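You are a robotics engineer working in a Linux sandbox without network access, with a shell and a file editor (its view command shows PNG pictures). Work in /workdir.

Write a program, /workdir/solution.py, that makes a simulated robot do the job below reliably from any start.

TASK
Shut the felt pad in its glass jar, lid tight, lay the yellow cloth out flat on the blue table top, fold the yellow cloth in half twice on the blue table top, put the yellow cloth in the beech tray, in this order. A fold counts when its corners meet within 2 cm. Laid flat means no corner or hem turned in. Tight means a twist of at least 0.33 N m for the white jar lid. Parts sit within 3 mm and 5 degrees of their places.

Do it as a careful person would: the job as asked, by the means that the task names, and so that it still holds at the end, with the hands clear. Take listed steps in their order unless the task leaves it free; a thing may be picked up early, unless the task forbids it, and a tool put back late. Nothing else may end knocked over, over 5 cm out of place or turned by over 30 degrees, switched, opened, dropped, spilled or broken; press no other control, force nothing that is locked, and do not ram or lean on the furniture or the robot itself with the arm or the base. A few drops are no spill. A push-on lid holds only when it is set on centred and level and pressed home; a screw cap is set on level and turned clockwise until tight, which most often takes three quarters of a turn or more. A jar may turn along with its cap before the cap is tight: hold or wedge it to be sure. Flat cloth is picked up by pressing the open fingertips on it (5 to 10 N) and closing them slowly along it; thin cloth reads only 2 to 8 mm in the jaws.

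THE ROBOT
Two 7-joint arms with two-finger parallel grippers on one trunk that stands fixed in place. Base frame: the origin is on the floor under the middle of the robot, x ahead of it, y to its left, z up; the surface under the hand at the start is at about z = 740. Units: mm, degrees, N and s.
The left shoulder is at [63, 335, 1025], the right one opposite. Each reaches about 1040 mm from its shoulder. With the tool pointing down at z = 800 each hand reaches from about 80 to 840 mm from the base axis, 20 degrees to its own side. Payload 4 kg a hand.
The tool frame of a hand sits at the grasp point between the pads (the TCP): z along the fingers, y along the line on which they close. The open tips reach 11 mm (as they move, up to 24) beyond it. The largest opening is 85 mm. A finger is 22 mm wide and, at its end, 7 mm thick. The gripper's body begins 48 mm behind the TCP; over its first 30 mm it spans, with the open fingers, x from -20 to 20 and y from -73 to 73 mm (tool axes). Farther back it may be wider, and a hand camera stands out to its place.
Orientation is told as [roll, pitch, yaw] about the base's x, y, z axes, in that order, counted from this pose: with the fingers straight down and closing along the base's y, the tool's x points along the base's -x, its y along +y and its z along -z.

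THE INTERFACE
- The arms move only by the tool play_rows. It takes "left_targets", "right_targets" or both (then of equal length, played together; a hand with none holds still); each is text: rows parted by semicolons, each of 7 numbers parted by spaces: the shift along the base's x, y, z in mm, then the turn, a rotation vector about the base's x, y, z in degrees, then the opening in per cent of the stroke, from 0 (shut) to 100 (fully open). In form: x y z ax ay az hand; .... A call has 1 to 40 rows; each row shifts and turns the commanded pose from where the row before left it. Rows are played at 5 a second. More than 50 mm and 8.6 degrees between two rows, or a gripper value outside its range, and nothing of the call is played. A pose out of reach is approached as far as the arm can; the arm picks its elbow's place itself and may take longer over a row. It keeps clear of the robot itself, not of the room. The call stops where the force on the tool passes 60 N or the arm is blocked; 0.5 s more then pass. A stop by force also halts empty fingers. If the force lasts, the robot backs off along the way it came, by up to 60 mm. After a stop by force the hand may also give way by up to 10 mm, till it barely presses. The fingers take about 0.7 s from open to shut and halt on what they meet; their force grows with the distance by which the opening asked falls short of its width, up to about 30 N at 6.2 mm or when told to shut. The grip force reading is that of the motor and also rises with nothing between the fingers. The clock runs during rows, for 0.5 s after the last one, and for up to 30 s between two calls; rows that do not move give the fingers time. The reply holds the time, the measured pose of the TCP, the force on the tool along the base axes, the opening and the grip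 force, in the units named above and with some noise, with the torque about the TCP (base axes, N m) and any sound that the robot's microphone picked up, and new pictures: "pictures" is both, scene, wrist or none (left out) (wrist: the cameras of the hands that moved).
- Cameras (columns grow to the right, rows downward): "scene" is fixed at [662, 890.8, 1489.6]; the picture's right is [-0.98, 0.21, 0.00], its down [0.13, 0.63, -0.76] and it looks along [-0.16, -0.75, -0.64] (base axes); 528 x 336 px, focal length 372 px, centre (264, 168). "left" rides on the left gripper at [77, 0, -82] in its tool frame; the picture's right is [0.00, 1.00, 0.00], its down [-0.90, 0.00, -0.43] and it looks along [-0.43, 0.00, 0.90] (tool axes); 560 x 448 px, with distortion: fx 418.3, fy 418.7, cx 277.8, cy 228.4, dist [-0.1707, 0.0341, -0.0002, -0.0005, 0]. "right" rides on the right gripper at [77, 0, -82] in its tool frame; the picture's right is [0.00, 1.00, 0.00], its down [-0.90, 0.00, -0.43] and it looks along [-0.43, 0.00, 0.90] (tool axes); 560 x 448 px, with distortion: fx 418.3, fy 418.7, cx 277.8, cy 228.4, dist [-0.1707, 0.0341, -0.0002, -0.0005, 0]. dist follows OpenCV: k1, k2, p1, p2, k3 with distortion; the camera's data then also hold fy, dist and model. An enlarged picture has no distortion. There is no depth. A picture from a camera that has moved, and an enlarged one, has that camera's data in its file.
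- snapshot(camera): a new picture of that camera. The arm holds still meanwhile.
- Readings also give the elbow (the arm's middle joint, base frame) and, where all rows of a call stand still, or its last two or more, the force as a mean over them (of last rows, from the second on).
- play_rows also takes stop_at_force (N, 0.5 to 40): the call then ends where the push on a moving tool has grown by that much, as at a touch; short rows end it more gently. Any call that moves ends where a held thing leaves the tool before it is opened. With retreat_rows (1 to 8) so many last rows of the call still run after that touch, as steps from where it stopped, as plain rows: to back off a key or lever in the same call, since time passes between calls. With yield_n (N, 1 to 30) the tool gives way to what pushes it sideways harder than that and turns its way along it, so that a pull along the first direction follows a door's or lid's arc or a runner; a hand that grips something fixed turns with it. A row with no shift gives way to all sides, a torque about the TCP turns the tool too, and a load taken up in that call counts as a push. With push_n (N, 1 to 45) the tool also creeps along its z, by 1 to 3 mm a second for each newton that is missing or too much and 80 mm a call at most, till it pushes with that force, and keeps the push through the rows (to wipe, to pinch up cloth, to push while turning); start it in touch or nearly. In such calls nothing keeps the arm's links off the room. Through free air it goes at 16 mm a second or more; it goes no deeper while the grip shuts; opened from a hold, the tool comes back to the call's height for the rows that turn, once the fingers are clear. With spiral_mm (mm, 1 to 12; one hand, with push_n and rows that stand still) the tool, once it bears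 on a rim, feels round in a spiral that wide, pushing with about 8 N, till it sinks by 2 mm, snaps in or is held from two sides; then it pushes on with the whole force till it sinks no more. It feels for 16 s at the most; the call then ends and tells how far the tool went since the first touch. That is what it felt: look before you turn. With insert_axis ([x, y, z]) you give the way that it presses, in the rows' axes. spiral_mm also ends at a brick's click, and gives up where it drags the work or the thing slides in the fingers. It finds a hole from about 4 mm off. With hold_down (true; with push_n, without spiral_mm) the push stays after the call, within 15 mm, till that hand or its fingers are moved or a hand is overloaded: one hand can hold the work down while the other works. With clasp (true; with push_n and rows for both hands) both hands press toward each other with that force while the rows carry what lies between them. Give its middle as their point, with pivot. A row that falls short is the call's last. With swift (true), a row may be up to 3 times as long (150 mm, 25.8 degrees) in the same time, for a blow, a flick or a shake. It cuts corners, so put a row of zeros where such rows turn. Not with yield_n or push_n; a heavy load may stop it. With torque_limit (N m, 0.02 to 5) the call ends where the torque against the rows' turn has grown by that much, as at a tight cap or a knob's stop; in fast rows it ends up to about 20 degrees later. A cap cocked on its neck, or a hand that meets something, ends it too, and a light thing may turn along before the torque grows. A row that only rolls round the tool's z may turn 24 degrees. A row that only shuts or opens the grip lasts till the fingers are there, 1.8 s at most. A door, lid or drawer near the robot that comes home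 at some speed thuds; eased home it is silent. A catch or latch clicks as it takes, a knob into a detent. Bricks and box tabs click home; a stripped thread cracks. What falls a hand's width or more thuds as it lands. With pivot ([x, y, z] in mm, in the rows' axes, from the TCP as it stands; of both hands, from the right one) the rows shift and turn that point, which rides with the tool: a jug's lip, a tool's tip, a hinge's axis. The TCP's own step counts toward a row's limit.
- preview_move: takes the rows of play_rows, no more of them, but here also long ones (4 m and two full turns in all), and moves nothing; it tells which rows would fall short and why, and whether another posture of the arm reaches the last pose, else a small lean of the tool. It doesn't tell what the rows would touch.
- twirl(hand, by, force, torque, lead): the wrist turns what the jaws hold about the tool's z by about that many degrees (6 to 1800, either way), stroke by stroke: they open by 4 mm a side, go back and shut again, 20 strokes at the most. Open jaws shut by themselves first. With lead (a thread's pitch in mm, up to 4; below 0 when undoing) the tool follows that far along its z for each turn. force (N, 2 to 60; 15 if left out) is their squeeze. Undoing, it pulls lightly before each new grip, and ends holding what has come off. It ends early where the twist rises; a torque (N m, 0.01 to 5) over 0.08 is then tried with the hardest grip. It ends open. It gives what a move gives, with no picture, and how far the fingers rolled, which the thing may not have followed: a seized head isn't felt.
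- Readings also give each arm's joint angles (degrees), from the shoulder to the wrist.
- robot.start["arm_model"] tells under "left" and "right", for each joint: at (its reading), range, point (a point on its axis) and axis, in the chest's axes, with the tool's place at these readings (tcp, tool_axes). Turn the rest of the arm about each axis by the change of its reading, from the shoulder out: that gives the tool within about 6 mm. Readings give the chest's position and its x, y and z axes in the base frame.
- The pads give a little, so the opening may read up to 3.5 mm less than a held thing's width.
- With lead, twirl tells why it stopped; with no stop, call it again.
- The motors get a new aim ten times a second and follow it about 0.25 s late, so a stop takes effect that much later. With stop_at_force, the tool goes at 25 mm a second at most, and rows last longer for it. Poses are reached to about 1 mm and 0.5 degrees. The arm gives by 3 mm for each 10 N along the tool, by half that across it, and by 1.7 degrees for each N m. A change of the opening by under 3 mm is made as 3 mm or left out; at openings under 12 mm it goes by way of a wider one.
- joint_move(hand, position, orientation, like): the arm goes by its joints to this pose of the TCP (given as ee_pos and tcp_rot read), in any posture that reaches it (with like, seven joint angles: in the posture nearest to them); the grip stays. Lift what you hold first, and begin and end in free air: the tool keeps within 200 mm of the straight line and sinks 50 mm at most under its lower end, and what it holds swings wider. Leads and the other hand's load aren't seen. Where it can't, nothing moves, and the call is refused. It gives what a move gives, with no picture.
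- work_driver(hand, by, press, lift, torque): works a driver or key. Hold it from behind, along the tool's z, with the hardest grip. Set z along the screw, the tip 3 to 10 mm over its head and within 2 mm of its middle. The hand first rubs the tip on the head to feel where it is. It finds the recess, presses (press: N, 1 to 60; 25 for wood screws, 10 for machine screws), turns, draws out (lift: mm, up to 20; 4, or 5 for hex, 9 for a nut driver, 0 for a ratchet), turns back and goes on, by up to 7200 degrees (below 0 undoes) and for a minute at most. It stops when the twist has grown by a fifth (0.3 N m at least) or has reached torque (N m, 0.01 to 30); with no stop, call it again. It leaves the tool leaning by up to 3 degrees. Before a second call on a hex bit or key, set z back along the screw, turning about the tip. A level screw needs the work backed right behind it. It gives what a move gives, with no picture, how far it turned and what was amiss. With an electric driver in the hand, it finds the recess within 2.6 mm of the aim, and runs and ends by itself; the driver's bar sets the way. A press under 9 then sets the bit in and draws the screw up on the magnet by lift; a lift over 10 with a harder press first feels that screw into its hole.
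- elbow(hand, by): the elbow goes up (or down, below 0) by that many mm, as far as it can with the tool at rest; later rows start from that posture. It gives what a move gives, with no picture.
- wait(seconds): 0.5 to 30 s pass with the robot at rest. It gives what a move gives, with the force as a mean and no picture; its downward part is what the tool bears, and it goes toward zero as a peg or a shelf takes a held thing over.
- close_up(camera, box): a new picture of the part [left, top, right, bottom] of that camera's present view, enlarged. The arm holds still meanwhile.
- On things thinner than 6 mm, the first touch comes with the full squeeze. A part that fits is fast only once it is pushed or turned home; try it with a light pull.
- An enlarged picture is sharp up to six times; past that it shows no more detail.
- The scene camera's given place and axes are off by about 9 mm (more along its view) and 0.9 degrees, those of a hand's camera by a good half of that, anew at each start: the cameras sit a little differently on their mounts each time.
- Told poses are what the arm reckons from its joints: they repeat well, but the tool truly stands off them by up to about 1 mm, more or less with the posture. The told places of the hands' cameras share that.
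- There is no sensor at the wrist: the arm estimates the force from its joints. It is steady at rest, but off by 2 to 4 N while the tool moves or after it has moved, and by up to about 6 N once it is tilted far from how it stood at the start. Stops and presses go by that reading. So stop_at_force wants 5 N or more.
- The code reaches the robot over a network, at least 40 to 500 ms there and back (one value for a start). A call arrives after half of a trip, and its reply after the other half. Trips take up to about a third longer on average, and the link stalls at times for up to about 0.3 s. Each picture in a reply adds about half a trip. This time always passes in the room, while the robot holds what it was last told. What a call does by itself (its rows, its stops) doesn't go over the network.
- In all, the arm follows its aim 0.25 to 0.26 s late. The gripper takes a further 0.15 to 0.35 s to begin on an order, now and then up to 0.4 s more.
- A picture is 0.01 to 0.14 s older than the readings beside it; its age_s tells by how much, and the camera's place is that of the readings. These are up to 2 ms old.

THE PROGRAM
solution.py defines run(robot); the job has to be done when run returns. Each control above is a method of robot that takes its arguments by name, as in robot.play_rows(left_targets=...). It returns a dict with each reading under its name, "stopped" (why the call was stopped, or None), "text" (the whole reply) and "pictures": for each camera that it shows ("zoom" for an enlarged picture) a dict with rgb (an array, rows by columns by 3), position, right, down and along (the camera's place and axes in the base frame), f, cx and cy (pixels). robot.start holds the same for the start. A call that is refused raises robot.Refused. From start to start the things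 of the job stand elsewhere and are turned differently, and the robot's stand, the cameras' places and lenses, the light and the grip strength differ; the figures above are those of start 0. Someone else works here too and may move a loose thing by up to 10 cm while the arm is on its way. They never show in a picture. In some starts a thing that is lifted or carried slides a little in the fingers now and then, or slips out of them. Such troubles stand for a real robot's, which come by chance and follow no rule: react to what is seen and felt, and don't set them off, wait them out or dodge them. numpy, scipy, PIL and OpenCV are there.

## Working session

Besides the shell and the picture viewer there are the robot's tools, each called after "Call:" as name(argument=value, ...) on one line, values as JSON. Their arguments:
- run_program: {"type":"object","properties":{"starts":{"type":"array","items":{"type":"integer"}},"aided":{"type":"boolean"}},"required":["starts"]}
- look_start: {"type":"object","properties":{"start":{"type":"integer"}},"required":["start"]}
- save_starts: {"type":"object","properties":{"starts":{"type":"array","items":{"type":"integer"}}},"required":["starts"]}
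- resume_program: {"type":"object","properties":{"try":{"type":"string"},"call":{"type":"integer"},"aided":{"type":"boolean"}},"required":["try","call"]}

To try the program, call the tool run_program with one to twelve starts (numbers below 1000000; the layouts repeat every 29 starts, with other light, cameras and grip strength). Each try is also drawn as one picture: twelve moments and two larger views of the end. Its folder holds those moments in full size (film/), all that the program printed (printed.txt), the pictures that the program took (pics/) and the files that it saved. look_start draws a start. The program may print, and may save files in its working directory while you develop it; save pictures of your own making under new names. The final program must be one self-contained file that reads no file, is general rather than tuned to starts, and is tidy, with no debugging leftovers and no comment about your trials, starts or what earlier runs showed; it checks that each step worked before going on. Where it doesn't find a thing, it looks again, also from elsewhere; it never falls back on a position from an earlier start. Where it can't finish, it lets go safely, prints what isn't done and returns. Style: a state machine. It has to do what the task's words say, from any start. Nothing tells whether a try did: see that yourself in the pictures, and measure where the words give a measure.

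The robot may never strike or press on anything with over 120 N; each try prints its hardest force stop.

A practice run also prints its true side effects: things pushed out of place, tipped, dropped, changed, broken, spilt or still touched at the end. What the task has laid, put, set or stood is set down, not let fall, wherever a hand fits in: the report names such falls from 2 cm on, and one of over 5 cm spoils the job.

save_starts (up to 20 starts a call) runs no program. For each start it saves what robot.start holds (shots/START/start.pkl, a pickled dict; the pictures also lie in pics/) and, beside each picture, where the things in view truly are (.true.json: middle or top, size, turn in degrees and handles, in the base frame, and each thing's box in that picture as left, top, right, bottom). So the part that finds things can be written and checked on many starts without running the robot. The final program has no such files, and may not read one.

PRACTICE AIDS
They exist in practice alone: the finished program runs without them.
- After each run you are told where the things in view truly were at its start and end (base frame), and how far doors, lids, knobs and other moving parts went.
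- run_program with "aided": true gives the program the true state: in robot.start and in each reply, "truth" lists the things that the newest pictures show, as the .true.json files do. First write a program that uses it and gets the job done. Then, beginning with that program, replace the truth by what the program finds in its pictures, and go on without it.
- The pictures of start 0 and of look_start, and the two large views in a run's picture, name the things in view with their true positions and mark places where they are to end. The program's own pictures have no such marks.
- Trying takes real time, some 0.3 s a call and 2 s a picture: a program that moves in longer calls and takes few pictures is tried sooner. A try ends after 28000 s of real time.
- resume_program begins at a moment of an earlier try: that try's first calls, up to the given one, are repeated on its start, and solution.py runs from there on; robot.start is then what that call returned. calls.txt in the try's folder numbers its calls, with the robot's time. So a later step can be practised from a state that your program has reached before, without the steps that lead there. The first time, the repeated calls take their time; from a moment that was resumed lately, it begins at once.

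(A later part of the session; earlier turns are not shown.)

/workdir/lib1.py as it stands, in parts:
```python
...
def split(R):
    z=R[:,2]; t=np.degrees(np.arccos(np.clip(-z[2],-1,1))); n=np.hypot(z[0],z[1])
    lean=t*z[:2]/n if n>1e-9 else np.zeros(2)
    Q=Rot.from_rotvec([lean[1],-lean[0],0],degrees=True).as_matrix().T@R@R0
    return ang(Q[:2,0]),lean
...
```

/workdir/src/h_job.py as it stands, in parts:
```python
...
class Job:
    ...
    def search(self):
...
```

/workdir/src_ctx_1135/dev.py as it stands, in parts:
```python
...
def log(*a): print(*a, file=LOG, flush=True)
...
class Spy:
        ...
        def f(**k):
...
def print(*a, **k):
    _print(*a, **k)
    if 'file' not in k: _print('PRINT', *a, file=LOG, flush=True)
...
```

View /workdir/out/m.png

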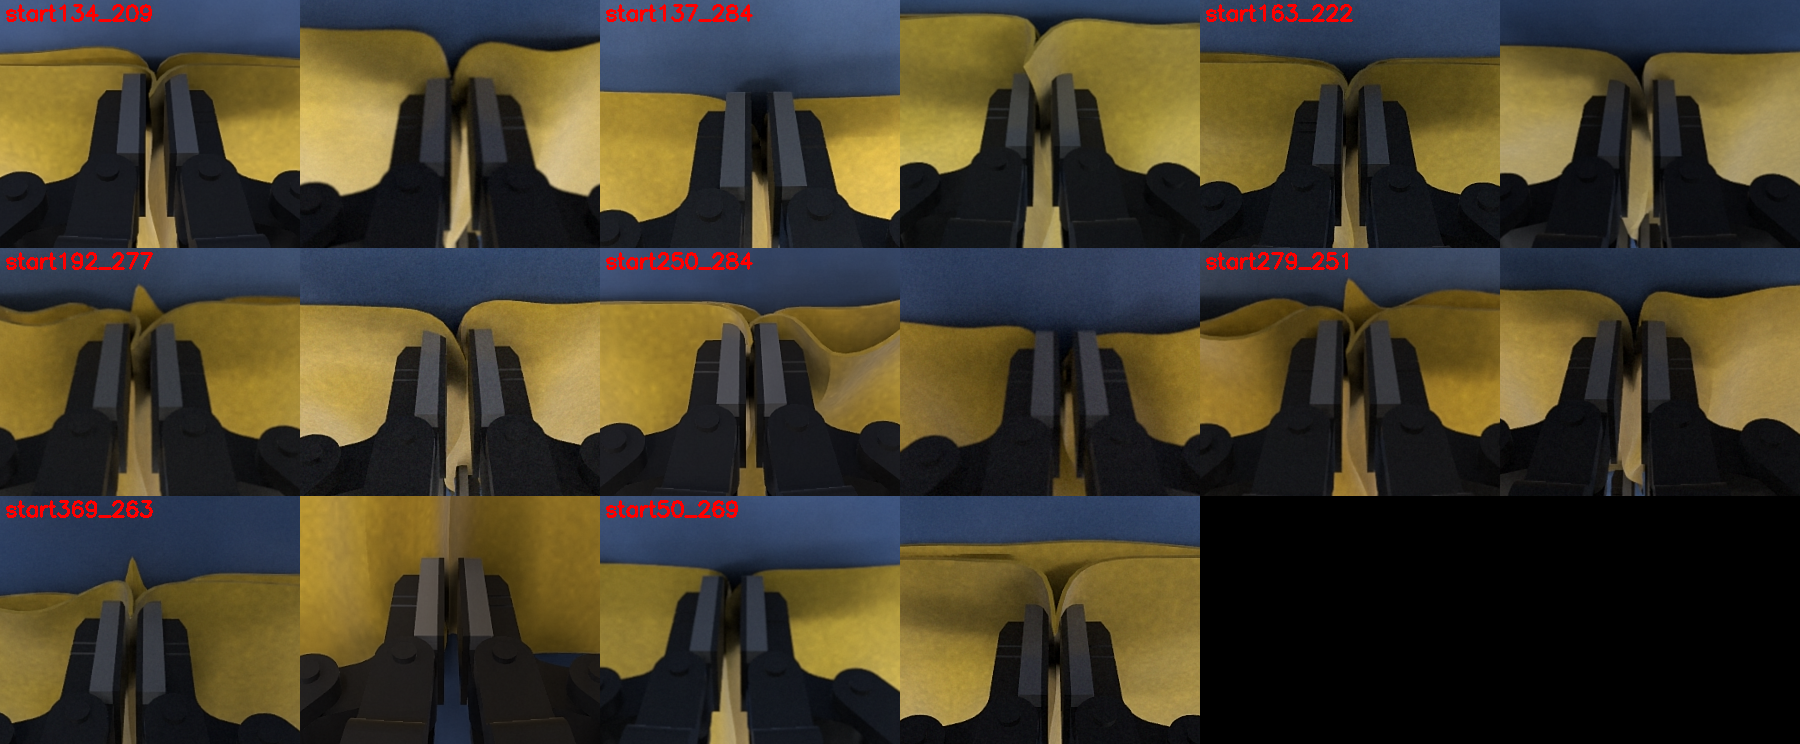

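```bash
cd /workdir && for s in src_058 src_065; do echo == $s; grep -n "^PRESS" $s/g_cloth.py; sed -n '/def gather/,/def holds_all/p' $s/g_cloth.py; done | cut -c1-170; ls runs/062_start95/
```

```text
== src_058
    def gather(self, holds):
        """Presses the open fingertips on the cloth and closes them along it."""
        arms = self.arms
        self.press(holds)
        PEEKAT(self, 'pressed')
        arms.play({side: [Step(hold.gathered(arms.pose(side), 14.0), 14.0, rows=6, ramp=True), Step(rows=2)]
                   for side, hold in holds.items()}, push_n=8.0, insert_axis=DOWN)
        PEEKAT(self, 'half')
        arms.play({side: [Step(gap=0.0), Step(arms.pose(side).raised(5.0), rows=3), Step(rows=2)] for side in holds})
        self.squeeze(holds)
        PEEKAT(self, 'shut')

    def pinch(self, holds):
        """Takes hold of the cloth. Of two loose layers the fingers get only the upper one at first, but they crease both;
        so that ridge is raised a little and taken again, deeper."""
        arms = self.arms
        self.set_on(holds, PINCH)
        self.gather(holds)
        if any(hold.loose for hold in holds.values()):
            again = {side: hold for side, hold in holds.items() if hold.loose or BOTH}
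            arms.play({side: [Step(arms.pose(side).raised(RISE), speed=50.0), Step(rows=1)] for side in holds})
            PEEKAT(self, 'raised')
            arms.play({side: [Step(gap=WIDE, rows=4, ramp=True), Step(hold.raised(10.0), speed=50.0)] for side, hold in again.items()})
            self.gather(again)
        if not self.holds_all(holds):
            self.release({side: -hold.closing for side, hold in holds.items()})
            raise Trouble("the fingers caught no cloth")

    def squeeze(self, sides):
        """The fingers halt on bunched cloth, which then gives way; they are eased and shut again till they are firm."""
        arms = self.arms
        for _ in range(3):
            slack = [side for side in sides if arms.grip(side) < 17.0]
            if slack:
                arms.play({side: [Step(gap=max(REGRIP, arms.gap(side) + 1.0)), Step(gap=0.0), Step(arms.pose(side).raised(1.5), rows=2)] for side in slack})

    def holds_all(self, holds):
== src_065
6:PRESSED, BIAS, LAST_, ROWS = 0, 2.0, 14.0, 6
    def gather(self, holds, force=8.0, gap=14.0):
        """Presses the open fingertips on the cloth and closes them along it, which raises a ridge between them."""
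        arms = self.arms
        push = self.press(holds, force) + 1.0
        arms.play({side: [Step(hold.gathered(arms.pose(side), gap, arms.asked[side]), gap, rows=ROWS if force > 9 else 6, ramp=True), Step(rows=2)]
                   for side, hold in holds.items()}, push_n=push, insert_axis=DOWN)
        PEEKAT(self, 'half')
        return push

    def clamp(self, sides, push=0.0):
        arms = self.arms
        if push:
            for _ in range(3):
                slack = [side for side in sides if arms.grip(side) < 17.0]
                if slack:
                    arms.play({side: [Step(gap=max(REGRIP, arms.gap(side) + 1.0))] * (arms.asked[side] < 1.0) + [Step(gap=0.0), Step(rows=3)] for side in slack},
                              push_n=push, insert_axis=DOWN)
                    PEEKAT(self, 'pressed')
        else:
            arms.play({side: [Step(gap=0.0), Step(arms.pose(side).raised(5.0), rows=3), Step(rows=2)] for side in sides})
        self.squeeze(sides)
        PEEKAT(self, 'shut')

    def pinch(self, holds):
        """Takes hold of the cloth. Of two loose layers, the inner one is wedged out of a ridge that is squeezed at its top;
        so there the ridge is first gathered up into a tall loop, which is then clamped at its foot."""
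        arms = self.arms
        loose = {side: hold for side, hold in holds.items() if hold.loose}
        firm = [side for side in holds if side not in loose]
        self.set_on(holds, PINCH)
        if loose:
            for stage in range(STAGES):
                for side in loose:
                    above = arms.pose(side).raised(15.0 * bool(stage))
                    wide = above.shifted(above.axes[:, 2] * (tip_length(arms.asked[side]) - tip_length(WIDE)))
                    arms.play({side: [Step(above, speed=80.0), Step(wide, WIDE, rows=4, ramp=True), Step(rows=1)]})
                    PEEKAT(self, 'wide')
                push = self.gather(loose if stage else holds, PRESS, LAST_ if stage else 14.0)
                if not stage:
                    self.clamp(firm)
                rise = (WIDE - (14.0 if stage else PINCH)) / 2
                arms.play({other: [Step(arms.pose(other).raised(rise), speed=50.0)] for other in firm})
            self.clamp(loose, push * PRESSED)
            self.squeeze(firm)
        else:
            self.gather(holds)
            self.clamp(holds)
        if not self.holds_all(holds):
            self.release({side: -hold.closing for side, hold in holds.items()})
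            raise Trouble("the fingers caught no cloth")

    def squeeze(self, sides):
        """The fingers halt on bunched cloth, which then gives way; they are eased and shut again till they are firm."""
        arms = self.arms
        for _ in range(3):
            slack = [side for side in sides if arms.grip(side) < 17.0]
            if slack:
                arms.play({side: [Step(gap=max(REGRIP, arms.gap(side) + 1.0)), Step(gap=0.0), Step(arms.pose(side).raised(1.5), rows=2)] for side in slack})

    def holds_all(self, holds):
calls.txt
film
film.png
log.txt
my_195_shut_f2.png
my_204_shut_f2.png
my_209_hung_f2.png
pics
printed.txt
rec.pkl
solution.py
states.pkl
```

```bash
cd /workdir && python - <<'E'
import re,glob
for d in ['062_start95','062_start88','068_start119','079_start134','079_start163']:
    L=open(f'runs/{d}/log.txt').read().split('\n'); st=''; n=0
    print('==',d)
    for l in L:
        if l.startswith('STATE'): st=l.split()[1]
        if st=='second_fold' and re.search(r'(press|gather|clamp|squeeze|pinch|follow|catch)<',l):
            n+=1
            if n<8: print(l[:230])
E
```

```text
== 062_start95
[188] 447.6s 6r pinch<lay_down  |r [436.5 137.1 770.7] h1 l[40  1] F[-0.3  0.  -0.1] Mz0.02 gap 78.4/0
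[189] 450.0s 9r press<gather {'push_n': 8.0} |l [595.3 141.4 763.1] h1 l[0 0] F[-0.8  1.   8. ] Mz0.24 gap 49.9/0 |r [436.8 138.6 759.9] h1 l[40  1] F[-1.1 -0.4  6.8] Mz0.07 gap 79.1/2
[190] 452.9s 8r gather<pinch {'push_n': 9.0} |l [596.2 141.4 766.4] h2 l[0 0] F[2.6 1.4 7.5] Mz0.14 gap 12.9/3 |r [431.7 138.  767.2] h1 l[41  1] F[ 1.5 -1.2 13.9] Mz0.0 gap 21.6/3
[192] 455.3s 6r clamp<pinch  |l [594.5 141.  766.8] h1 l[0 0] F[3.6 0.7 1.9] Mz0.07 gap 2.1/11
[193] 457.3s 4r squeeze<clamp  |l [593.7 141.1 767.5] h1 l[0 0] F[ 2.8  0.6 -0.7] Mz0.03 gap 2.1/35
[196] 459.5s 2r pinch<lay_down  |l [594.7 141.3 781.6] h2 l[0 0] F[ 1.   0.7 -0.5] Mz0.08 gap 2.1/35
[197] 461.8s 6r pinch<lay_down  |r [436.3 137.1 767.6] h1 l[40  1] F[0.7 0.5 1.7] Mz0.05 gap 78.0/0
== 062_start88
[185] 478.9s 6r pinch<lay_down  |l [501.9 -17.7 770.5] h1 l[40  1] F[-0.9  3.  -2.5] Mz-0.22 gap 78.7/0
[186] 481.4s 9r press<gather {'push_n': 8.0} |l [502.8 -18.2 759.4] h1 l[40  1] F[-1.3  2.4  8.4] Mz-0.35 gap 77.9/3 |r [662.7 -14.5 763.8] h1 l[0 0] F[-0.8 -1.1  7.7] Mz0.19 gap 50.5/0
[187] 483.9s 8r gather<pinch {'push_n': 9.0} |l [497.5 -19.7 767.3] h1 l[41  0] F[ 2.2  3.8 11.6] Mz-0.31 gap 15.6/6 |r [663.6 -13.  767.2] h1 l[0 0] F[-1.7  0.   8.3] Mz-0.04 gap 14.4/2
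[189] 487.2s 6r clamp<pinch  |r [662.7 -14.8 767.1] h1 l[0 0] F[-0.7 -0.5  3.4] Mz0.05 gap 3.4/23
[192] 488.9s 2r pinch<lay_down  |r [661.9 -14.4 779.9] h1 l[0 0] F[-2.1 -1.   1.2] Mz-0.04 gap 3.4/23
[193] 490.8s 6r pinch<lay_down  |l [502.2 -18.  767.6] h1 l[40  1] F[-0.8  3.6 -1. ] Mz-0.37 gap 78.7/0
[194] 493.3s 9r press<gather {'push_n': 8.0} |l [502.4 -18.8 760.2] h1 l[40  0] F[-0.5  4.2  8. ] Mz-0.29 gap 77.9/3
== 068_start119
[469] 1145.5s 6r pinch<lay_down  |r [498.6 -22.5 769.9] h0 l[40  0] F[-1.   0.4  1.8] Mz0.06 gap 78.8/0
[470] 1148.9s 9r press<gather {'push_n': 16.8} |l [660.8 -23.4 762.6] h0 l[0 0] F[-5.4  1.5 17.7] Mz-0.13 gap 52.2/4 |r [499.1 -20.  760.5] h0 l[41  1] F[-0.4  1.3 18.6] Mz-0.07 gap 71.0/2
[471] 1151.4s 8r gather<pinch {'push_n': 17.8} |l [663.5 -22.1 766.5] h0 l[1 0] F[-2.3  3.9 18.6] Mz-0.22 gap 13.3/4 |r [494.3 -15.8 767.3] h0 l[41  2] F[ 0.   4.9 22. ] Mz-0.06 gap 14.1/3
[473] 1158.4s 6r clamp<pinch  |l [662.9 -23.3 766.5] h0 l[1 0] F[ 0.6  0.3 12.5] Mz-0.04 gap 3.7/25
[476] 1160.1s 2r pinch<lay_down  |l [658.8 -22.3 770. ] h0 l[0 0] F[-0.5  1.3 -0.9] Mz-0.03 gap 3.7/25
[477] 1162.0s 6r pinch<lay_down  |r [498.1 -21.9 762.4] h0 l[40  0] F[-3.2  0.2  3.3] Mz-0.36 gap 78.1/0
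[478] 1164.5s 9r press<gather {'push_n': 18.3} |r [499.3 -20.6 758.3] h0 l[40  1] F[-4.6 -0.5 18.6] Mz-0.04 gap 80.7/6
== 079_start134
[207] 562.2s 9r press<gather {'push_n': 10.1} |l [698.7  59.8 763.5] h-0 l[0 0] F[-2.9  0.2 10.4] Mz0.12 gap 50.8/2 |r [540.6  60.5 764.6] h-180 l[24  0] F[-0.6 -1.8 10.7] Mz0.02 gap 50.8/2
[208] 566.9s 8r gather<pinch {'push_n': 11.1} |l [700.1  59.4 767. ] h-0 l[0 0] F[-0.8  0.6 11.8] Mz-0.03 gap 12.8/2 |r [540.4  61.3 767.9] h-180 l[24  1] F[ 0.8  0.9 10.2] Mz-0.05 gap 13.7/1
[209] 573.7s 6r clamp<pinch {'push_n': 11.1} |l [699.6  58.8 767. ] h-0 l[0 0] F[-1.3 -1.2 10.8] Mz0.08 gap 5.2/6 |r [541.6  60.7 768. ] h-180 l[24  1] F[ 1.9 -1.4 12. ] Mz0.09 gap 4.9/7
[212] 576.9s 8r follow<lay_down  |l [678.   14.5 976. ] h-0 l[  0 -24] F[1.4 2.4 1.9] Mz-0.05 gap 2.3/38 |r [528.    2.6 979.2] h179 l[-1  0] F[-0.2 -0.9  0.8] Mz0.04 gap 2.0/39
[213] 579.8s 10r follow<lay_down  |l [665.2 353.2 987. ] h-1 l[0 0] F[-0.4 -1.2 -0.3] Mz0.0 gap 2.3/39 |r [507.2 345.4 987.6] h180 l[24 24] F[ 0.8 -0.7  1. ] Mz0.14 gap 2.0/39
[216] 587.0s 19r follow<lay_down  |l [659.   66.2 792.3] h-1 l[13 36] F[-2.1 -3.   0.1] Mz-0.03 gap 2.3/39 |r [504.2  62.6 792.7] h179 l[25 48] F[ 1.8 -1.   2. ] Mz0.47 gap 2.0/39
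[217] 588.4s 3r follow<lay_down  |l [657.8  46.2 771.2] h-0 l[12 36] F[-1.3 -3.2  1.9] Mz-0.06 gap 2.3/39 |r [509.4  42.1 768.5] h179 l[13 48] F[ 2.2 -1.8  1. ] Mz0.53 gap 2.0/39
== 079_start163
[220] 548.0s 9r press<gather {'push_n': 9.1} |l [692.9 128.2 762.7] h-0 l[0 0] F[-1.5  0.1  9.7] Mz0.32 gap 50.4/1 |r [535.8 130.1 763.9] h180 l[24  0] F[-1.3 -1.   9.1] Mz-0.09 gap 50.4/2
[221] 551.0s 8r gather<pinch {'push_n': 10.1} |l [693.8 127.5 766.1] h-0 l[1 0] F[ 1.4 -1.3  9.5] Mz0.19 gap 13.2/2 |r [537.  129.1 767.1] h180 l[25  0] F[ 0.  -1.3  9.4] Mz-0.19 gap 13.6/2
[222] 557.6s 6r clamp<pinch {'push_n': 10.1} |l [694.2 126.4 766.1] h-1 l[1 0] F[ 0.4 -1.9 10.2] Mz0.17 gap 4.4/7 |r [537.2 129.6 767.2] h179 l[24  0] F[ 0.4 -4.6 10.1] Mz-0.05 gap 6.8/18
[225] 560.6s 11r follow<lay_down  |l [672.5  44.3 977.7] h-0 l[ -1 -23] F[ 1.1 -0.9 -1.4] Mz0.03 gap 4.0/5 |r [524.4  32.7 978.9] h-180 l[0 0] F[ 2.2  3.1 -1.6] Mz-0.01 gap 4.0/29
[226] 563.8s 9r follow<lay_down  |l [658.6 351.2 987.2] h-0 l[0 0] F[ 2.4 -2.   0. ] Mz0.13 gap 4.0/5 |r [501.3 341.  987.9] h180 l[24 24] F[-1.6  1.3 -1.2] Mz-0.15 gap 3.6/30
[229] 571.4s 19r follow<lay_down  |l [651.1  66.6 794.3] h-0 l[12 36] F[ 0.8 -0.3  0.5] Mz0.43 gap 4.0/5 |r [499.5  61.3 792.6] h180 l[24 48] F[ 0.1  0.4 -3.2] Mz-0.08 gap 3.6/30
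[230] 573.3s 3r follow<lay_down  |l [652.   43.8 770.6] h-0 l[12 36] F[ 0.1 -0.2  1.6] Mz0.43 gap 4.4/6 |r [504.6  39.5 768.8] h180 l[13 48] F[-1.   1.9 -2.5] Mz-0.25 gap 3.6/30
```

```bash
cd /workdir && sed -n '/def press/,/def holds_all/p' runs/043_start59/solution.py | grep -v '^\s*$' | cut -c1-170 | tail -32; grep -n -A14 "^def middle_line" runs/043_start59/solution.py | cut -c1-170; grep -n -A14 "^def middle_line" src/d_plan.py | cut -c1-170; python - <<'E'
import re,glob
for d in sorted(glob.glob('runs/043_*')):
    L=open(f'{d}/log.txt').read().split('\n'); st=''; out=[]
    for l in L:
        if l.startswith('STATE'):
            if out: print(d[5:],' | '.join(out[:7])); out=[]
            st=l.split()[1]
        m=re.search(r' (press|gather|clamp|squeeze|pinch|follow|catch)<',l)
        if st=='second_fold' and m and (m[1]!='pinch' or 'push' in l or out): out.append(m[1][:3]+' '+' '.join(s+g for s,g in re.findall(r'\|([lr]) [^|]*gap ([\d./]+)',l)))
E
```

```text
    def press(self, holds):
        """Presses the open fingertips down on the cloth."""
        arms = self.arms
        free = {side: arms.force(side)[2] for side in holds}
        for rows in (9, 4, 4):
            arms.play({side: [Step(rows=rows)] for side in holds}, push_n=8.0, insert_axis=DOWN)
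            if all(arms.force(side)[2] > min(6.5, free[side] + 5.5) for side in holds):
                break
    def pinch(self, holds):
        """Presses the open fingertips on the cloth and closes them along it. That gets only the upper one of two loose
        layers, so a hand at such an edge waits till the other has raised both into a tent, and then shuts on that."""
        arms = self.arms
        if not self.cell.travel({side: hold.raised(70.0) for side, hold in holds.items()}, PINCH):
            raise Trouble("the hands can't get to the cloth")
        arms.go({side: [Step(hold.raised(12.0), speed=150.0)] for side, hold in holds.items()}, tolerance=12.0)
        pressing = {side: hold for side, hold in holds.items() if not hold.loose}
        self.press(pressing)
        arms.play({side: [Step(hold.gathered(arms.pose(side), 14.0), 14.0, rows=6, ramp=True), Step(gap=0.0, rows=6)]
                   for side, hold in pressing.items()}, push_n=8.0, insert_axis=DOWN)
        arms.play({side: [Step(arms.pose(side).raised(5.0)), Step(rows=3)] for side in pressing})
        PEEKAT(self, 'pinched')
        for side in holds.keys() - pressing.keys():
            other = OTHER[side]
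            arms.play({other: [Step(arms.pose(other).raised(TENT), speed=60.0), Step(rows=2)],
                       side: [Step(holds[side].raised(HOVER), 60.0)]})
            PEEKAT(self, 'tent')
            arms.play({side: [Step(gap=20.0, rows=2, ramp=True), Step(gap=0.0, rows=4)]})
            PEEKAT(self, 'shut')
        if not self.holds_all(holds):
            self.release({side: -hold.closing for side, hold in holds.items()})
            raise Trouble("the fingers caught no cloth")
    def holds_all(self, holds):
925:def middle_line(corners, k, crease=None):
926-    """The two ends of the line that halves the k-th side of a rectangle and the opposite one, to be pinched astride.
927-    If the cloth has a crease toward some way, its layers are loose at the other end."""
928-    ends = [(corners[i] + corners[(i + 1) % 4]) / 2 for i in (k, (k + 2) % 4)]
929-    along = unit(ends[1] - ends[0])
930-    return [Corner(end, way, left_of(along), inset=11.0, outer=-PINCH / 2, exact=True, loose=crease is not None and way @ crease > 0.0)
931-            for end, way in zip(ends, (along, -along))]
932-
933-
934-def plans_to_fold(table, zone, tray, outline, k, crease):
935-    """Ways to halve the k-th side of the cloth, the cheapest first, with a look ahead to the next step: the pinch for
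936-    the second fold, or if there is a crease already, the way into the tray."""
937-    corners, costs = outline.corners(), {}
938-    lengths = sides_of(corners)
939-    length, width = lengths[[k, k - 2]].mean() / 2, lengths[[k - 1, k - 3]].mean()
317:def middle_line(corners, crease=None, trail=None):
318-    """The two ends of the line that halves the first side of a rectangle and the opposite one, to be pinched astride.
319-    If the cloth has a crease toward some way, its layers are loose at the other end. What an unfolded cloth lacks of its
320-    length lies in ripples, mostly toward the hem that led the way along its trail."""
321-    ends, side = np.array([corners[:2].mean(0), corners[2:].mean(0)]), unit(corners[1] - corners[0])
322-    if crease is None and trail is not None:
323-        ends += np.outer(0.35 * np.maximum(0.0, FLAT[0] - 4.0 - sides_of(corners)[::2]), side * (side @ trail))
324-    along = unit(ends[1] - ends[0])
325-    loose = [crease is not None and way @ crease > 0.0 for way in (along, -along)]
326-    return [Corner(end, way, left_of(along), inset=15.0 if free else 11.0, outer=-PINCH / 2, exact=True,
327-                   layers=1 if crease is None else 2, loose=free) for end, way, free in zip(ends, (along, -along), loose)]
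328-
329-
330-def plans_to_fold(table, zone, tray, outline, crease, trail):
331-    """Ways to halve the cloth's long side, the cheapest first, with a look ahead to the next step: the pinch for
043_start59 pre l50.8/1 | pin l4.9/5 | pin l4.9/6 | pin l4.9/6 r60.5/0 | pin r3.6/21 | fol l4.9/5 r3.6/21 | fol l4.9/6 r3.6/21
043_start59 pre l50.8/1 | pin l5.6/4 | pin l5.6/3 | pin l5.6/3 r60.5/0 | pin r5.9/21 | fol l5.2/3 r5.9/21 | fol l5.2/4 r5.6/20
043_start61 pre r49.9/1 | pin r5.3/8 | pin r5.3/8 | pin l60.5/0 r5.3/8 | pin l4.1/39 | fol l4.1/39 r3.1/39 | fol l4.1/39 r3.1/39
043_start61 pre r49.9/0 | pre r50.4/1 | pin r3.1/39 | pin r3.1/39 | pin l60.0/0 r3.1/39 | pin l4.8/39 | fol l4.8/39 r3.1/39
043_start64 pre l50.7/1 | pin l5.5/4 | pin l2.2/22 | pin l2.2/22 r59.9/0 | pin r4.1/23 | fol l2.2/23 r4.1/23 | fol l2.2/23 r4.1/23
043_start66 pre l50.9/0 | pin l4.8/6 | pin l4.8/5 | pin l4.8/5 r60.5/0 | pin r3.5/20 | fol l4.8/6 r3.2/20 | fol l4.8/6 r3.2/20
043_start70 pre l50.5/2 | pin l5.0/11 | pin l5.0/12 | pin l3.3/42 r60.1/0 | pin r5.0/42 | fol l3.3/42 r4.0/42 | fol l3.3/42 r4.0/42
```

```bash
cd /workdir && for r in 021 024 025 028 040 043 045 074 076 077 078; do f=$(ls -d runs/${r}_* | head -1)/solution.py; echo "$r: $(grep -A1 'def pinch(self' $f | tail -1 | cut -c9-150) || $(grep -E '^(TENT|HOVER|PRESS|RISE)[ ,]' $f | cut -c1-60 | tr '\n' ';') $(grep -o 'inset=[0-9.]*[^,]*, outer=-PINCH' $f | head -1)"; done; sed -n '/def catch/,/def holds_all/p' src_ctx_1135/g_cloth.py | cut -c1-170; grep -n "loose" runs/043_start59/solution.py | cut -c1-190;  grep -n "loose" src/*.py | cut -c1-190
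```

```text
021: """Presses the open fingertips on the cloth and closes them along it, after a last look from just above.""" ||  
024: """Presses the open fingertips on the cloth and closes them along it.""" ||  inset=11.0, outer=-PINCH
025: """Presses the open fingertips on the cloth and closes them along it.""" ||  inset=11.0, outer=-PINCH
028: """Presses the open fingertips on the cloth and closes them along it.""" ||  inset=11.0, outer=-PINCH
040: """Presses the open fingertips on the cloth and closes them along it. That gets only the upper one of two loose || TENT, HOVER = 55.0, 11.0; inset=11.0, outer=-PINCH
043: """Presses the open fingertips on the cloth and closes them along it. That gets only the upper one of two loose || TENT, HOVER = 50.0, 11.0; inset=11.0, outer=-PINCH
045: """Presses the open fingertips on the cloth and closes them along it. That gets only the upper one of two loose || TENT, HOVER = 50.0, 11.0; inset=11.0, outer=-PINCH
074: """Takes hold of the cloth; several layers are pressed harder, and till the fingers are shut.""" || PRESS = 15.0; 
076: """Takes hold of the cloth; several layers are pressed harder, and till the fingers are shut.""" || PRESS = 15.0; 
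077: """Takes hold of the cloth. Several layers are pressed till the fingers are shut, unless that stalls them. || PRESS = {1: 8.0, 2: 10.0, 4: 15.0}  # the force with which t; inset=14.0 if free else 11.0, outer=-PINCH
078: """Takes hold of the cloth. Several layers are pressed till the fingers are shut, unless that stalls them. || PRESS = {1: 8.0, 2: 10.0, 4: 15.0}  # the force with which t; inset=CATCH if free else 11.0, outer=-PINCH
    def catch(self, side, tents):
        """Shuts the hand's fingers on the tent into which the other hand raises the cloth; anew if they feel one layer only."""
        arms = self.arms
        for tent in tents:
            if arms.gap(side) < 20.0:
                arms.play({side: [Step(gap=60.0, rows=4)]})
            arms.play({OTHER[side]: [Step(tent[OTHER[side]], rows=8), Step(rows=2)], side: [Step(tent[side], 60.0, rows=8), Step(rows=2)]})
            PEEKAT(self, 'tent')
            arms.play({side: [Step(gap=20.0, rows=2, ramp=True), Step(gap=0.0, rows=4)]})
            self.squeeze([side])
            PEEKAT(self, 'caught')
            if arms.gap(side) > TWO_LAYERS:
                return

    def pinch(self, holds, tents=()):
        """Takes hold of the cloth. Several layers are pressed till the fingers are shut, unless that stalls them.
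        Of loose layers a pinch gets only the upper one, so a hand at such an edge waits for the other to raise them."""
        firm = {side: hold for side, hold in holds.items() if not hold.corner.loose}
        layers = max(hold.corner.layers for hold in holds.values())
        self.set_on(holds, PINCH)
        push = self.gather(firm, PRESS[layers])
        self.clamp(firm, push * (layers > 1 and max(map(self.arms.gap, firm)) < 35.0))
        for side in holds.keys() - firm.keys():
            self.catch(side, tents)
        self.deeper = 0.0 if self.holds_all(holds) else (self.deeper + 5.0) % 15.0
        if not self.holds_all(holds):
            self.release({side: -hold.closing for side, hold in holds.items()})
            raise Trouble("the fingers caught no cloth")

    def holds_all(self, holds):
578:    loose: bool = False
685:    end up holding it, that point of the tool, and the corner's `loose` and `roll`."""
690:    loose: bool = False
718:                          spot + closing * gather, np.array([edge, 0.0, tip_length(0.0)]), corner.loose, corner.roll)
927:    If the cloth has a crease toward some way, its layers are loose at the other end."""
930:    return [Corner(end, way, left_of(along), inset=11.0, outer=-PINCH / 2, exact=True, loose=crease is not None and way @ crease > 0.0)
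1596:        """Presses the open fingertips on the cloth and closes them along it. That gets only the upper one of two loose
1602:        pressing = {side: hold for side, hold in holds.items() if not hold.loose}
src/c_shape.py:18:    Folded cloth has several `layers`, which are `loose` where no crease joins them. The hand may `roll` as it closes."""
src/c_shape.py:27:    loose: bool = False
src/d_plan.py:319:    If the cloth has a crease toward some way, its layers are loose at the other end. What an unfolded cloth lacks of its
src/d_plan.py:325:    loose = [crease is not None and way @ crease > 0.0 for way in (along, -along)]
src/d_plan.py:327:                   layers=1 if crease is None else 2, loose=free) for end, way, free in zip(ends, (along, -along), loose)]
src/g_cloth.py:207:        for side in sorted(holds, key=lambda side: not holds[side].corner.loose):
```

```bash
cd /workdir && cat tools/ms2.py | head -30; time python tools/ms2.py 062 068 074 076 077 078 079; python tools/f6.py 062 068 074 076 077 078 079 | awk '$NF<62' | cut -c1-140 | sed 's/pre W-U//; s/_start/_/' | tail -60
```

```text
import sys; sys.path.insert(0,'/workdir/tools')
from cz import *
globals().update({k:v for k,v in S.items() if not k.startswith('__')})
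two=[];one=[]
for d,r,q,m in items(sys.argv[1:],400):
    if d.startswith('069'): continue
    v=View(r['zoom'],r['view']['mount'],r['view']['cast']); T=Table(*r['top']); tray=q[:,2].min()>745; level=(TRAY_FLOOR if tray else TOP)+5
    o=Outline.find(v,T,level-2*(m>300))
    if o is None or 70<m<300: continue
    c=o.corners()
    if m<70:
        k=int(np.linalg.norm(c-q[:,:2].mean(0),axis=1).argmin()); f=Fold(r['crease'],(np.sign((c[k]-c.mean(0))@left_of(r['crease'])),)); two.append((round(m),round(min(99,f.miss(o))),'T'*int(tray)))
    elif 0.47<o.share<0.56:
        D=np.sort(cdist(q,q)[np.triu_indices(4,1)]); one.append((round(D[1]),round(min(99,Fold(r['crease'],(1,-1)).miss(o)))))
print(' '.join(f'{a}/{b}{c}' for a,b,c in sorted(two))); print(' '.join(f'{a}/{b}' for a,b in sorted(one)))
11/15T 12/8 13/7T 13/8T 13/9 13/10 13/13T 14/14T 14/92 15/9 15/15 16/10T 17/15 18/10 18/14 19/12 19/21T 21/12 21/16 21/20 21/22 22/22 23/22T 23/24T 24/22 24/22 25/13T 25/28T 26/27 27/22 28/33T 29/22T 31/13 31/25T 32/26 33/23 33/30 34/18T 34/26 34/30T 35/27 35/31 36/10T 36/33T 37/25 38/33 39/37T 40/23 40/41T 41/36T 41/36T 44/38 44/42 45/37T 45/52 56/51 57/54 58/52T 60/27 60/59 62/53 64/57 65/18
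3/4 3/4 3/4 3/4 3/4 3/4 3/9 4/4 4/4 4/4 5/4 5/4 5/4 5/4 5/7 5/7 5/8 6/4 6/4 6/4 6/4 6/4 7/4 7/4 7/4 7/4 7/4 7/5 8/4 8/4 8/9 9/4 9/4 9/4 9/8 9/13 9/14 10/9 11/4 11/10 11/10 11/11 11/12 12/8 13/4 13/4 13/14 13/14 13/15 14/14 15/9 16/4 16/9 16/16 17/16 19/22 20/4 20/4 20/22 20/31 25/4 25/25 26/10 31/34 31/35 33/30 35/4 39/28 39/35 42/36 42/39 45/24 45/42 46/14 53/53 77/6 126/5 207/38
062_102 260 first  -20 -26 lenW-U 16 | U(-0,4,z4) U(14,-16,z4) W(6,12,z4) W(-19,0,z1) max 37
062_102 280        -20 -26 lenW-U 16 | U(-2,2,z9) U(16,-15,z10) W(-2,6,z7) W(-12,7,z8) max 36
062_105 498 first  -1 4 lenW-U 10 | U(-1,-0,z6) U(8,4,z1) W(0,2,z1) W(-7,-5,z1) max 18
062_105 518        -1 4 lenW-U 10 | U(4,-2,z17) U(5,3,z7) W(-7,2,z8) W(-1,-3,z10) max 14
062_112 297 first  3 -0 lenW-U 5 | U(5,6,z5) W(2,3,z4) U(8,1,z2) W(-14,-9,z1) max 24
062_112 317        3 -0 lenW-U 5 | U(9,9,z9) W(6,5,z9) U(2,-1,z9) W(-17,-13,z9) max 34
062_88 216 first  3 3 lenW-U 2 | U(6,3,z7) W(2,2,z4) W(-12,-8,z3) U(4,2,z1) max 21
062_88 237        3 3 lenW-U 2 | U(17,5,z14) W(13,4,z11) W(-21,-8,z9) U(-10,-0,z7) max 40
062_95 219 first  -1 -0 lenW-U 2 | U(-1,0,z7) W(-4,3,z5) W(-2,-1,z3) U(7,-2,z1) max 13
062_95 239        -1 -0 lenW-U 2 | U(4,-1,z13) W(-5,2,z11) W(-4,0,z9) U(4,-2,z7) max 11
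068_119 500 first  82 2 lenW-U -81 | U(-3,3,z5) W(-6,-4,z4) W(-0,-0,z3) U(9,1,z1) max 15
068_119 527        82 2 lenW-U -81 | U(-4,-1,z5) W(-2,-5,z4) W(-1,0,z3) U(7,5,z1) max 14
068_122 256 first  3 2 lenW-U 9 | U(-1,-1,z7) W(-6,-6,z4) W(-4,2,z3) U(10,6,z3) max 21
068_122 277        3 2 lenW-U 9 | U(14,5,z14) W(-3,-8,z11) W(-13,0,z10) U(2,3,z8) max 28
068_135 424 first  1 2 lenW-U -0 | U(14,15,z4) W(-12,-13,z3) U(-8,-12,z1) W(6,11,z1) max 38
074_148 331 first  2 1 lenW-U -2 | W(-0,-6,z4) W(-8,2,z2) U(-9,-6,z1) U(17,11,z1) max 31
074_150 272 first  -4 1 lenW-U 6 | U(-3,-2,z8) W(-6,2,z2) W(-3,-3,z1) U(12,2,z1) max 18
074_150 293        -4 1 lenW-U 6 | U(10,-4,z14) W(-7,2,z9) W(-7,-1,z7) U(4,3,z7) max 19
077_204 489 first  3 -0 lenW-U 2 | U(2,-4,z11) W(-9,-3,z5) U(10,4,z1) W(-3,3,z1) max 21
077_204 509        3 -0 lenW-U 2 | U(23,7,z12) W(-14,-7,z11) U(1,0,z7) W(-9,0,z7) max 39
077_207 397 first  13 7 lenW-U -17 | W(7,-15,z4) U(-1,9,z3) W(-9,-1,z3) U(4,7,z1) max 26
077_207 420        13 7 lenW-U -17 | W(11,-13,z10) U(-4,7,z9) W(-6,-1,z9) U(-0,7,z7) max 25
077_212 365 first  -3 -0 lenW-U 8 | U(10,0,z26) W(-11,5,z5) W(-12,-3,z2) U(13,-2,z1) max 33
077_212 783 first  8 1 lenW-U 2 | U(2,5,z10) W(-6,-1,z4) W(-8,-3,z3) U(11,-0,z1) max 19
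077_212 804        8 1 lenW-U 2 | U(11,2,z17) W(-8,-1,z11) W(-10,-1,z9) U(8,0,z7) max 23
077_216 307 first  3 -1 lenW-U 4 | U(14,5,z16) W(-14,-3,z2) W(-12,-5,z1) U(12,3,z1) max 32
077_219 401 first  6 -1 lenW-U 8 | U(-12,-9,z2) W(2,3,z1) W(-12,-11,z1) U(22,17,z1) max 44
077_221 229 first  0 -1 lenW-U 2 | U(1,1,z9) W(-5,-1,z2) W(-3,-2,z1) U(7,2,z1) max 13
077_221 250        0 -1 lenW-U 2 | U(6,-1,z15) W(-5,-2,z9) W(-4,-0,z7) U(3,4,z7) max 13
077_221 416 first  1 1 lenW-U -3 | U(1,-1,z9) W(-4,-2,z3) U(8,6,z2) W(-4,-2,z1) max 15
077_221 437        1 1 lenW-U -3 | U(-2,-1,z14) W(-3,-1,z9) U(8,3,z7) W(-3,-2,z7) max 13
077_223 314 first  -1 4 lenW-U 3 | U(19,5,z14) W(-23,-9,z7) W(10,1,z4) U(-7,3,z1) max 45
077_224 254 first  1 -1 lenW-U 7 | U(10,6,z4) W(-10,-4,z3) W(-6,-2,z2) U(6,1,z1) max 22
077_224 551 first  1 3 lenW-U 5 | U(9,9,z10) W(-10,5,z2) U(9,-4,z1) W(-8,-10,z1) max 27
077_224 572        1 3 lenW-U 5 | U(13,5,z16) W(-9,2,z10) U(6,3,z10) W(-10,-10,z7) max 29
078_108 291 first  3 7 lenW-U -1 | U(2,11,z6) W(-4,4,z5) W(-3,3,z1) U(6,-19,z1) max 31
078_108 313        3 7 lenW-U -1 | U(15,8,z12) W(-6,-3,z12) W(-5,-1,z9) U(-5,-5,z7) max 25
078_134 304 first  -4 -19 lenW-U 5 | U(5,-6,z11) U(-6,-13,z4) W(3,-12,z1) W(-1,30,z1) max 44
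078_163 255 first  1 -2 lenW-U -1 | U(4,1,z6) W(-15,3,z1) W(-9,-5,z1) U(19,2,z1) max 34
078_166 275 first  1 -0 lenW-U 11 | U(6,15,z18) W(-7,11,z2) W(-10,-4,z1) U(11,-21,z1) max 40
078_192 280 first  0 -3 lenW-U -3 | U(0,1,z9) W(-5,2,z2) W(-2,-1,z1) U(7,-1,z1) max 12
078_192 301        0 -3 lenW-U -3 | U(15,3,z16) W(-7,0,z9) W(-6,-2,z8) U(-2,-1,z7) max 23
078_253 271 first  2 -1 lenW-U 5 | U(-2,-14,z10) W(-7,-0,z4) W(-8,4,z1) U(17,11,z1) max 33
079_137 300 first  2 2 lenW-U 8 | U(20,6,z4) U(-3,5,z2) W(-7,-1,z1) W(-10,-9,z1) max 35
079_137 320        2 2 lenW-U 8 | U(3,2,z12) U(18,12,z10) W(-7,-2,z13) W(-14,-12,z10) max 41
079_137 332        2 2 lenW-U 8 | U(3,1,z20) U(10,14,z17) W(-7,-3,z29) W(-6,-11,z7) max 31
079_137 345        2 2 lenW-U 8 | U(-0,-2,z19) U(0,14,z20) W(-0,-2,z40) W(-0,-10,z7) max 34
079_163 238 first  3 -1 lenW-U -7 | U(2,1,z10) W(-7,-8,z2) W(-4,1,z2) U(8,6,z1) max 21
079_163 257        3 -1 lenW-U -7 | U(-0,-1,z15) W(-4,-6,z10) W(-2,1,z9) U(6,6,z7) max 16
079_369 279 first  -0 -9 lenW-U 4 | U(3,0,z5) W(-6,1,z3) W(-7,0,z1) U(10,-1,z1) max 17
079_369 299        -0 -9 lenW-U 4 | U(-1,-1,z11) W(-2,2,z9) W(-5,0,z8) U(8,-1,z7) max 13
real	0m25.993s
user	0m23.587s
sys	0m2.590s
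```

```bash
cd /workdir && python tools/f6.py 024 025 028 040 043 045 | awk '$NF<100' | cut -c1-140 | sed 's/pre W-U//; s/_start/_/'; ls runs/043_start61 runs/045_start78 | tr '\n' ' '; grep -h "now " runs/043_start61/log.txt runs/043_start66/log.txt runs/045_start78/log.txt | cut -c1-170 | head -24
```

```text
024_6 36 first  5 1 lenW-U -0 | U(-5,-1,z8) W(-3,-3,z6) W(-0,-1,z3) U(9,4,z1) max 17
025_24 165 first  1 8 lenW-U 2 | U(-2,0,z11) W(-6,-3,z2) U(8,4,z1) W(-0,-1,z1) max 16
028_12 217 first  5 4 lenW-U 1 | U(-3,3,z8) W(-4,-2,z5) W(-2,-5,z1) U(10,3,z1) max 15
043_59 219 first  1 6 lenW-U -2 | U(-2,-0,z5) W(-4,-3,z2) U(11,5,z1) W(-4,-2,z1) max 17
043_59 236        1 6 lenW-U -2 | U(4,2,z12) W(-3,-2,z10) U(4,2,z7) W(-4,-2,z8) max 9
043_59 239        1 6 lenW-U -2 | U(4,2,z12) W(-3,-2,z10) U(4,2,z7) W(-4,-2,z8) max 9
043_59 395 first  2 8 lenW-U 0 | U(-2,-0,z7) W(-4,-1,z6) W(-1,-2,z4) U(8,4,z1) max 14
043_59 412        2 8 lenW-U 0 | U(5,1,z12) W(-3,-1,z12) W(-3,-1,z10) U(1,2,z7) max 8
runs/043_start61: calls.txt film film.png log.txt pics printed.txt rec.pkl solution.py states.pkl  runs/045_start78: calls.txt film film.png log.txt pics printed.txt rec.pkl solution.py states.pkl       ! stopped in row 3 (left hand): the force on the tool changed by as much as was asked; the commanded pose now lies on the row's line, as far along as the tool got
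      ! stopped in row 7 (left hand): the torque grew by the amount asked; the commanded pose is now the measured one
      ! stopped in row 5 (left hand): the torque grew by the amount asked; the commanded pose is now the measured one
      ! stopped in row 3 (left hand): the torque grew by the amount asked; the commanded pose is now the measured one
      ! stopped in row 1 (left hand): the force on the tool changed by as much as was asked; the commanded pose now lies on the row's line, as far along as the tool got
      ! stopped in row 4 (left hand): the held thing left the tool; the commanded pose is now the measured one
      ! stopped in row 4 (right hand): the force on the tool changed by as much as was asked; the commanded pose now lies on the row's line, as far along as the tool got
      ! stopped in row 3 (right hand): the force on the tool changed by as much as was asked; the commanded pose now lies on the row's line, as far along as the tool got
      ! stopped in row 6 (right hand): the force on the tool changed by as much as was asked; the commanded pose now lies on the row's line, as far along as the tool got
      ! stopped in row 4 (right hand): the force on the tool changed by as much as was asked; the commanded pose now lies on the row's line, as far along as the tool got
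      ! stopped in row 5 (right hand): the force on the tool changed by as much as was asked; the commanded pose now lies on the row's line, as far along as the tool got
      ! stopped in row 2 (left hand): the force on the tool changed by as much as was asked; the commanded pose now lies on the row's line, as far along as the tool got
      ! stopped in row 10 (left hand): the torque grew by the amount asked; the commanded pose is now the measured one
      ! stopped in row 3 (left hand): the torque grew by the amount asked; the commanded pose is now the measured one
      ! stopped in row 3 (left hand): the torque grew by the amount asked; the commanded pose is now the measured one
      ! stopped in row 1 (left hand): the force on the tool changed by as much as was asked; the commanded pose now lies on the row's line, as far along as the tool got
      ! stopped in row 12 (right hand): the force on the tool changed by as much as was asked; the commanded pose now lies on the row's line, as far along as the tool got
      ! stopped in row 10 (right hand): the force on the tool changed by as much as was asked; the commanded pose now lies on the row's line, as far along as the tool got
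      ! stopped in row 4 (right hand): the force on the tool changed by as much as was asked; the commanded pose now lies on the row's line, as far along as the tool got
      ! stopped in row 5 (left hand): the force on the tool changed by as much as was asked; the commanded pose now lies on the row's line, as far along as the tool got
      ! stopped in row 5 (right hand): the force on the tool changed by as much as was asked; the commanded pose now lies on the row's line, as far along as the tool got
      ! stopped in row 4 (right hand): the force on the tool changed by as much as was asked; the commanded pose now lies on the row's line, as far along as the tool got
      ! stopped in row 4 (right hand): the force on the tool changed by as much as was asked; the commanded pose now lies on the row's line, as far along as the tool got
      ! stopped in row 4 (right hand): the force on the tool changed by as much as was asked; the commanded pose now lies on the row's line, as far along as the tool got
```

```bash
cd /workdir && python - <<'E'
import re,glob,numpy as np
for d in ['028_start14','028_start2','043_start61','043_start66','043_start64','045_start78','045_start82','074_start147','062_start92']:
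    L=open(f'runs/{d}/log.txt').read().split('\n'); st=''
    for l in L:
        if l.startswith('STATE'): st=l.split()[1]; first=True
        if 'LOOK' in l and ' q [' in l and st in('second_fold','stow') and first:
            first=False; print(d,st[:4],re.search(r'q (\[\[.*\]\])',l)[1])
        if 'PLAN' in l and st=='second_fold': print('   ',re.search(r'turn (-?\d+).*way (-?\d+)',l).groups())
E
python - <<'E'
import cv2,glob,numpy as np,re
import sys
ims=[]
for d in ['028_start14','028_start2','043_start61','043_start66','045_start78','045_start82']:
    L=open(f'/workdir/runs/{d}/log.txt').read().split('\n'); st=''; n=0; want=[]
    for l in L:
        m=re.match(r'\[(\d+)\]',l)
        if m: n=int(m[1])
        if l.startswith('STATE'): st=l.split()[1]; first=True
        if 'LOOK' in l and st=='stow' and first: first=False; want.append(n)
    fs=sorted(glob.glob(f'/workdir/runs/{d}/pics/*.png'))
    for w in want[:2]:
        c=[f for f in fs if w<=int(f.split('/')[-1][:3])<=w+5 and ('zoom' in f)] or [f for f in fs if w-3<=int(f.split('/')[-1][:3])<=w+5]
        if c:
            im=cv2.resize(cv2.imread(c[-1]),(400,300)); cv2.putText(im,d+c[-1][-13:-4],(3,16),0,0.55,(0,0,255),2); ims.append(im)
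while len(ims)%4: ims.append(np.zeros_like(ims[0]))
cv2.imwrite('/workdir/out/m.png',np.vstack([np.hstack(ims[i:i+4]) for i in range(0,len(ims),4)]))
E
```

```text
028_start14 seco [[482, -50, 741], [476, -51, 743], [479, 325, 743], [482, 323, 741]]
    ('90', '90')
028_start14 stow [[550, -79, 741], [605, -72, 741], [554, -87, 743], [547, -79, 743]]
028_start2 seco [[477, 215, 742], [481, -141, 743], [487, -139, 741], [482, 216, 741]]
    ('90', '90')
028_start2 stow [[562, -80, 742], [614, -49, 741], [554, -64, 741], [547, -65, 742]]
043_start61 seco [[481, 108, 743], [478, -248, 743], [484, -247, 741], [484, 108, 741]]
    ('-90', '90')
043_start61 stow [[638, 69, 753], [554, 72, 744], [553, 69, 742], [552, 63, 741]]
043_start61 seco [[481, 120, 741], [479, 116, 752], [480, -255, 742], [484, -256, 741]]
    ('-91', '90')
043_start61 stow [[548, 62, 741], [634, 33, 741], [549, 71, 744], [548, 68, 743]]
043_start66 seco [[509, 313, 741], [498, -37, 741], [497, -49, 741], [500, 302, 754]]
    ('90', '90')
043_start66 stow [[498, -16, 742], [500, -9, 741], [577, 7, 753], [516, -20, 755]]
043_start64 seco [[485, 187, 746], [490, 187, 744], [488, -190, 742], [488, -186, 755]]
    ('0', '0')
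043_start64 stow [[433, 116, 746], [445, 123, 748], [447, 122, 741], [435, 95, 741]]
045_start78 seco [[351, -110, 741], [350, -104, 743], [344, 271, 743], [347, 268, 741]]
    ('22', '22')
045_start78 stow [[435, 56, 741], [487, 33, 749], [469, 72, 753], [474, 82, 752]]
045_start82 seco [[510, 272, 745], [524, 290, 741], [225, 520, 741], [223, 511, 741]]
    ('16', '22')
045_start82 stow [[512, 409, 741], [497, 486, 741], [472, 456, 741], [477, 452, 743]]
074_start147 seco [[709, 229, 745], [708, 225, 744], [709, -152, 741], [705, -148, 748]]
    ('-0', '0')
074_start147 seco [[721, 232, 749], [709, 246, 744], [711, -129, 741], [715, -112, 748]]
    ('1', '0')
074_start147 stow [[750, 74, 748], [734, 92, 744], [732, 95, 741], [719, 36, 741]]
062_start92 seco [[450, 289, 741], [445, 287, 742], [449, -84, 743], [451, -84, 741]]
    ('22', '22')
062_start92 stow [[516, 186, 742], [511, 167, 742], [512, 128, 741], [520, 189, 741]]
```

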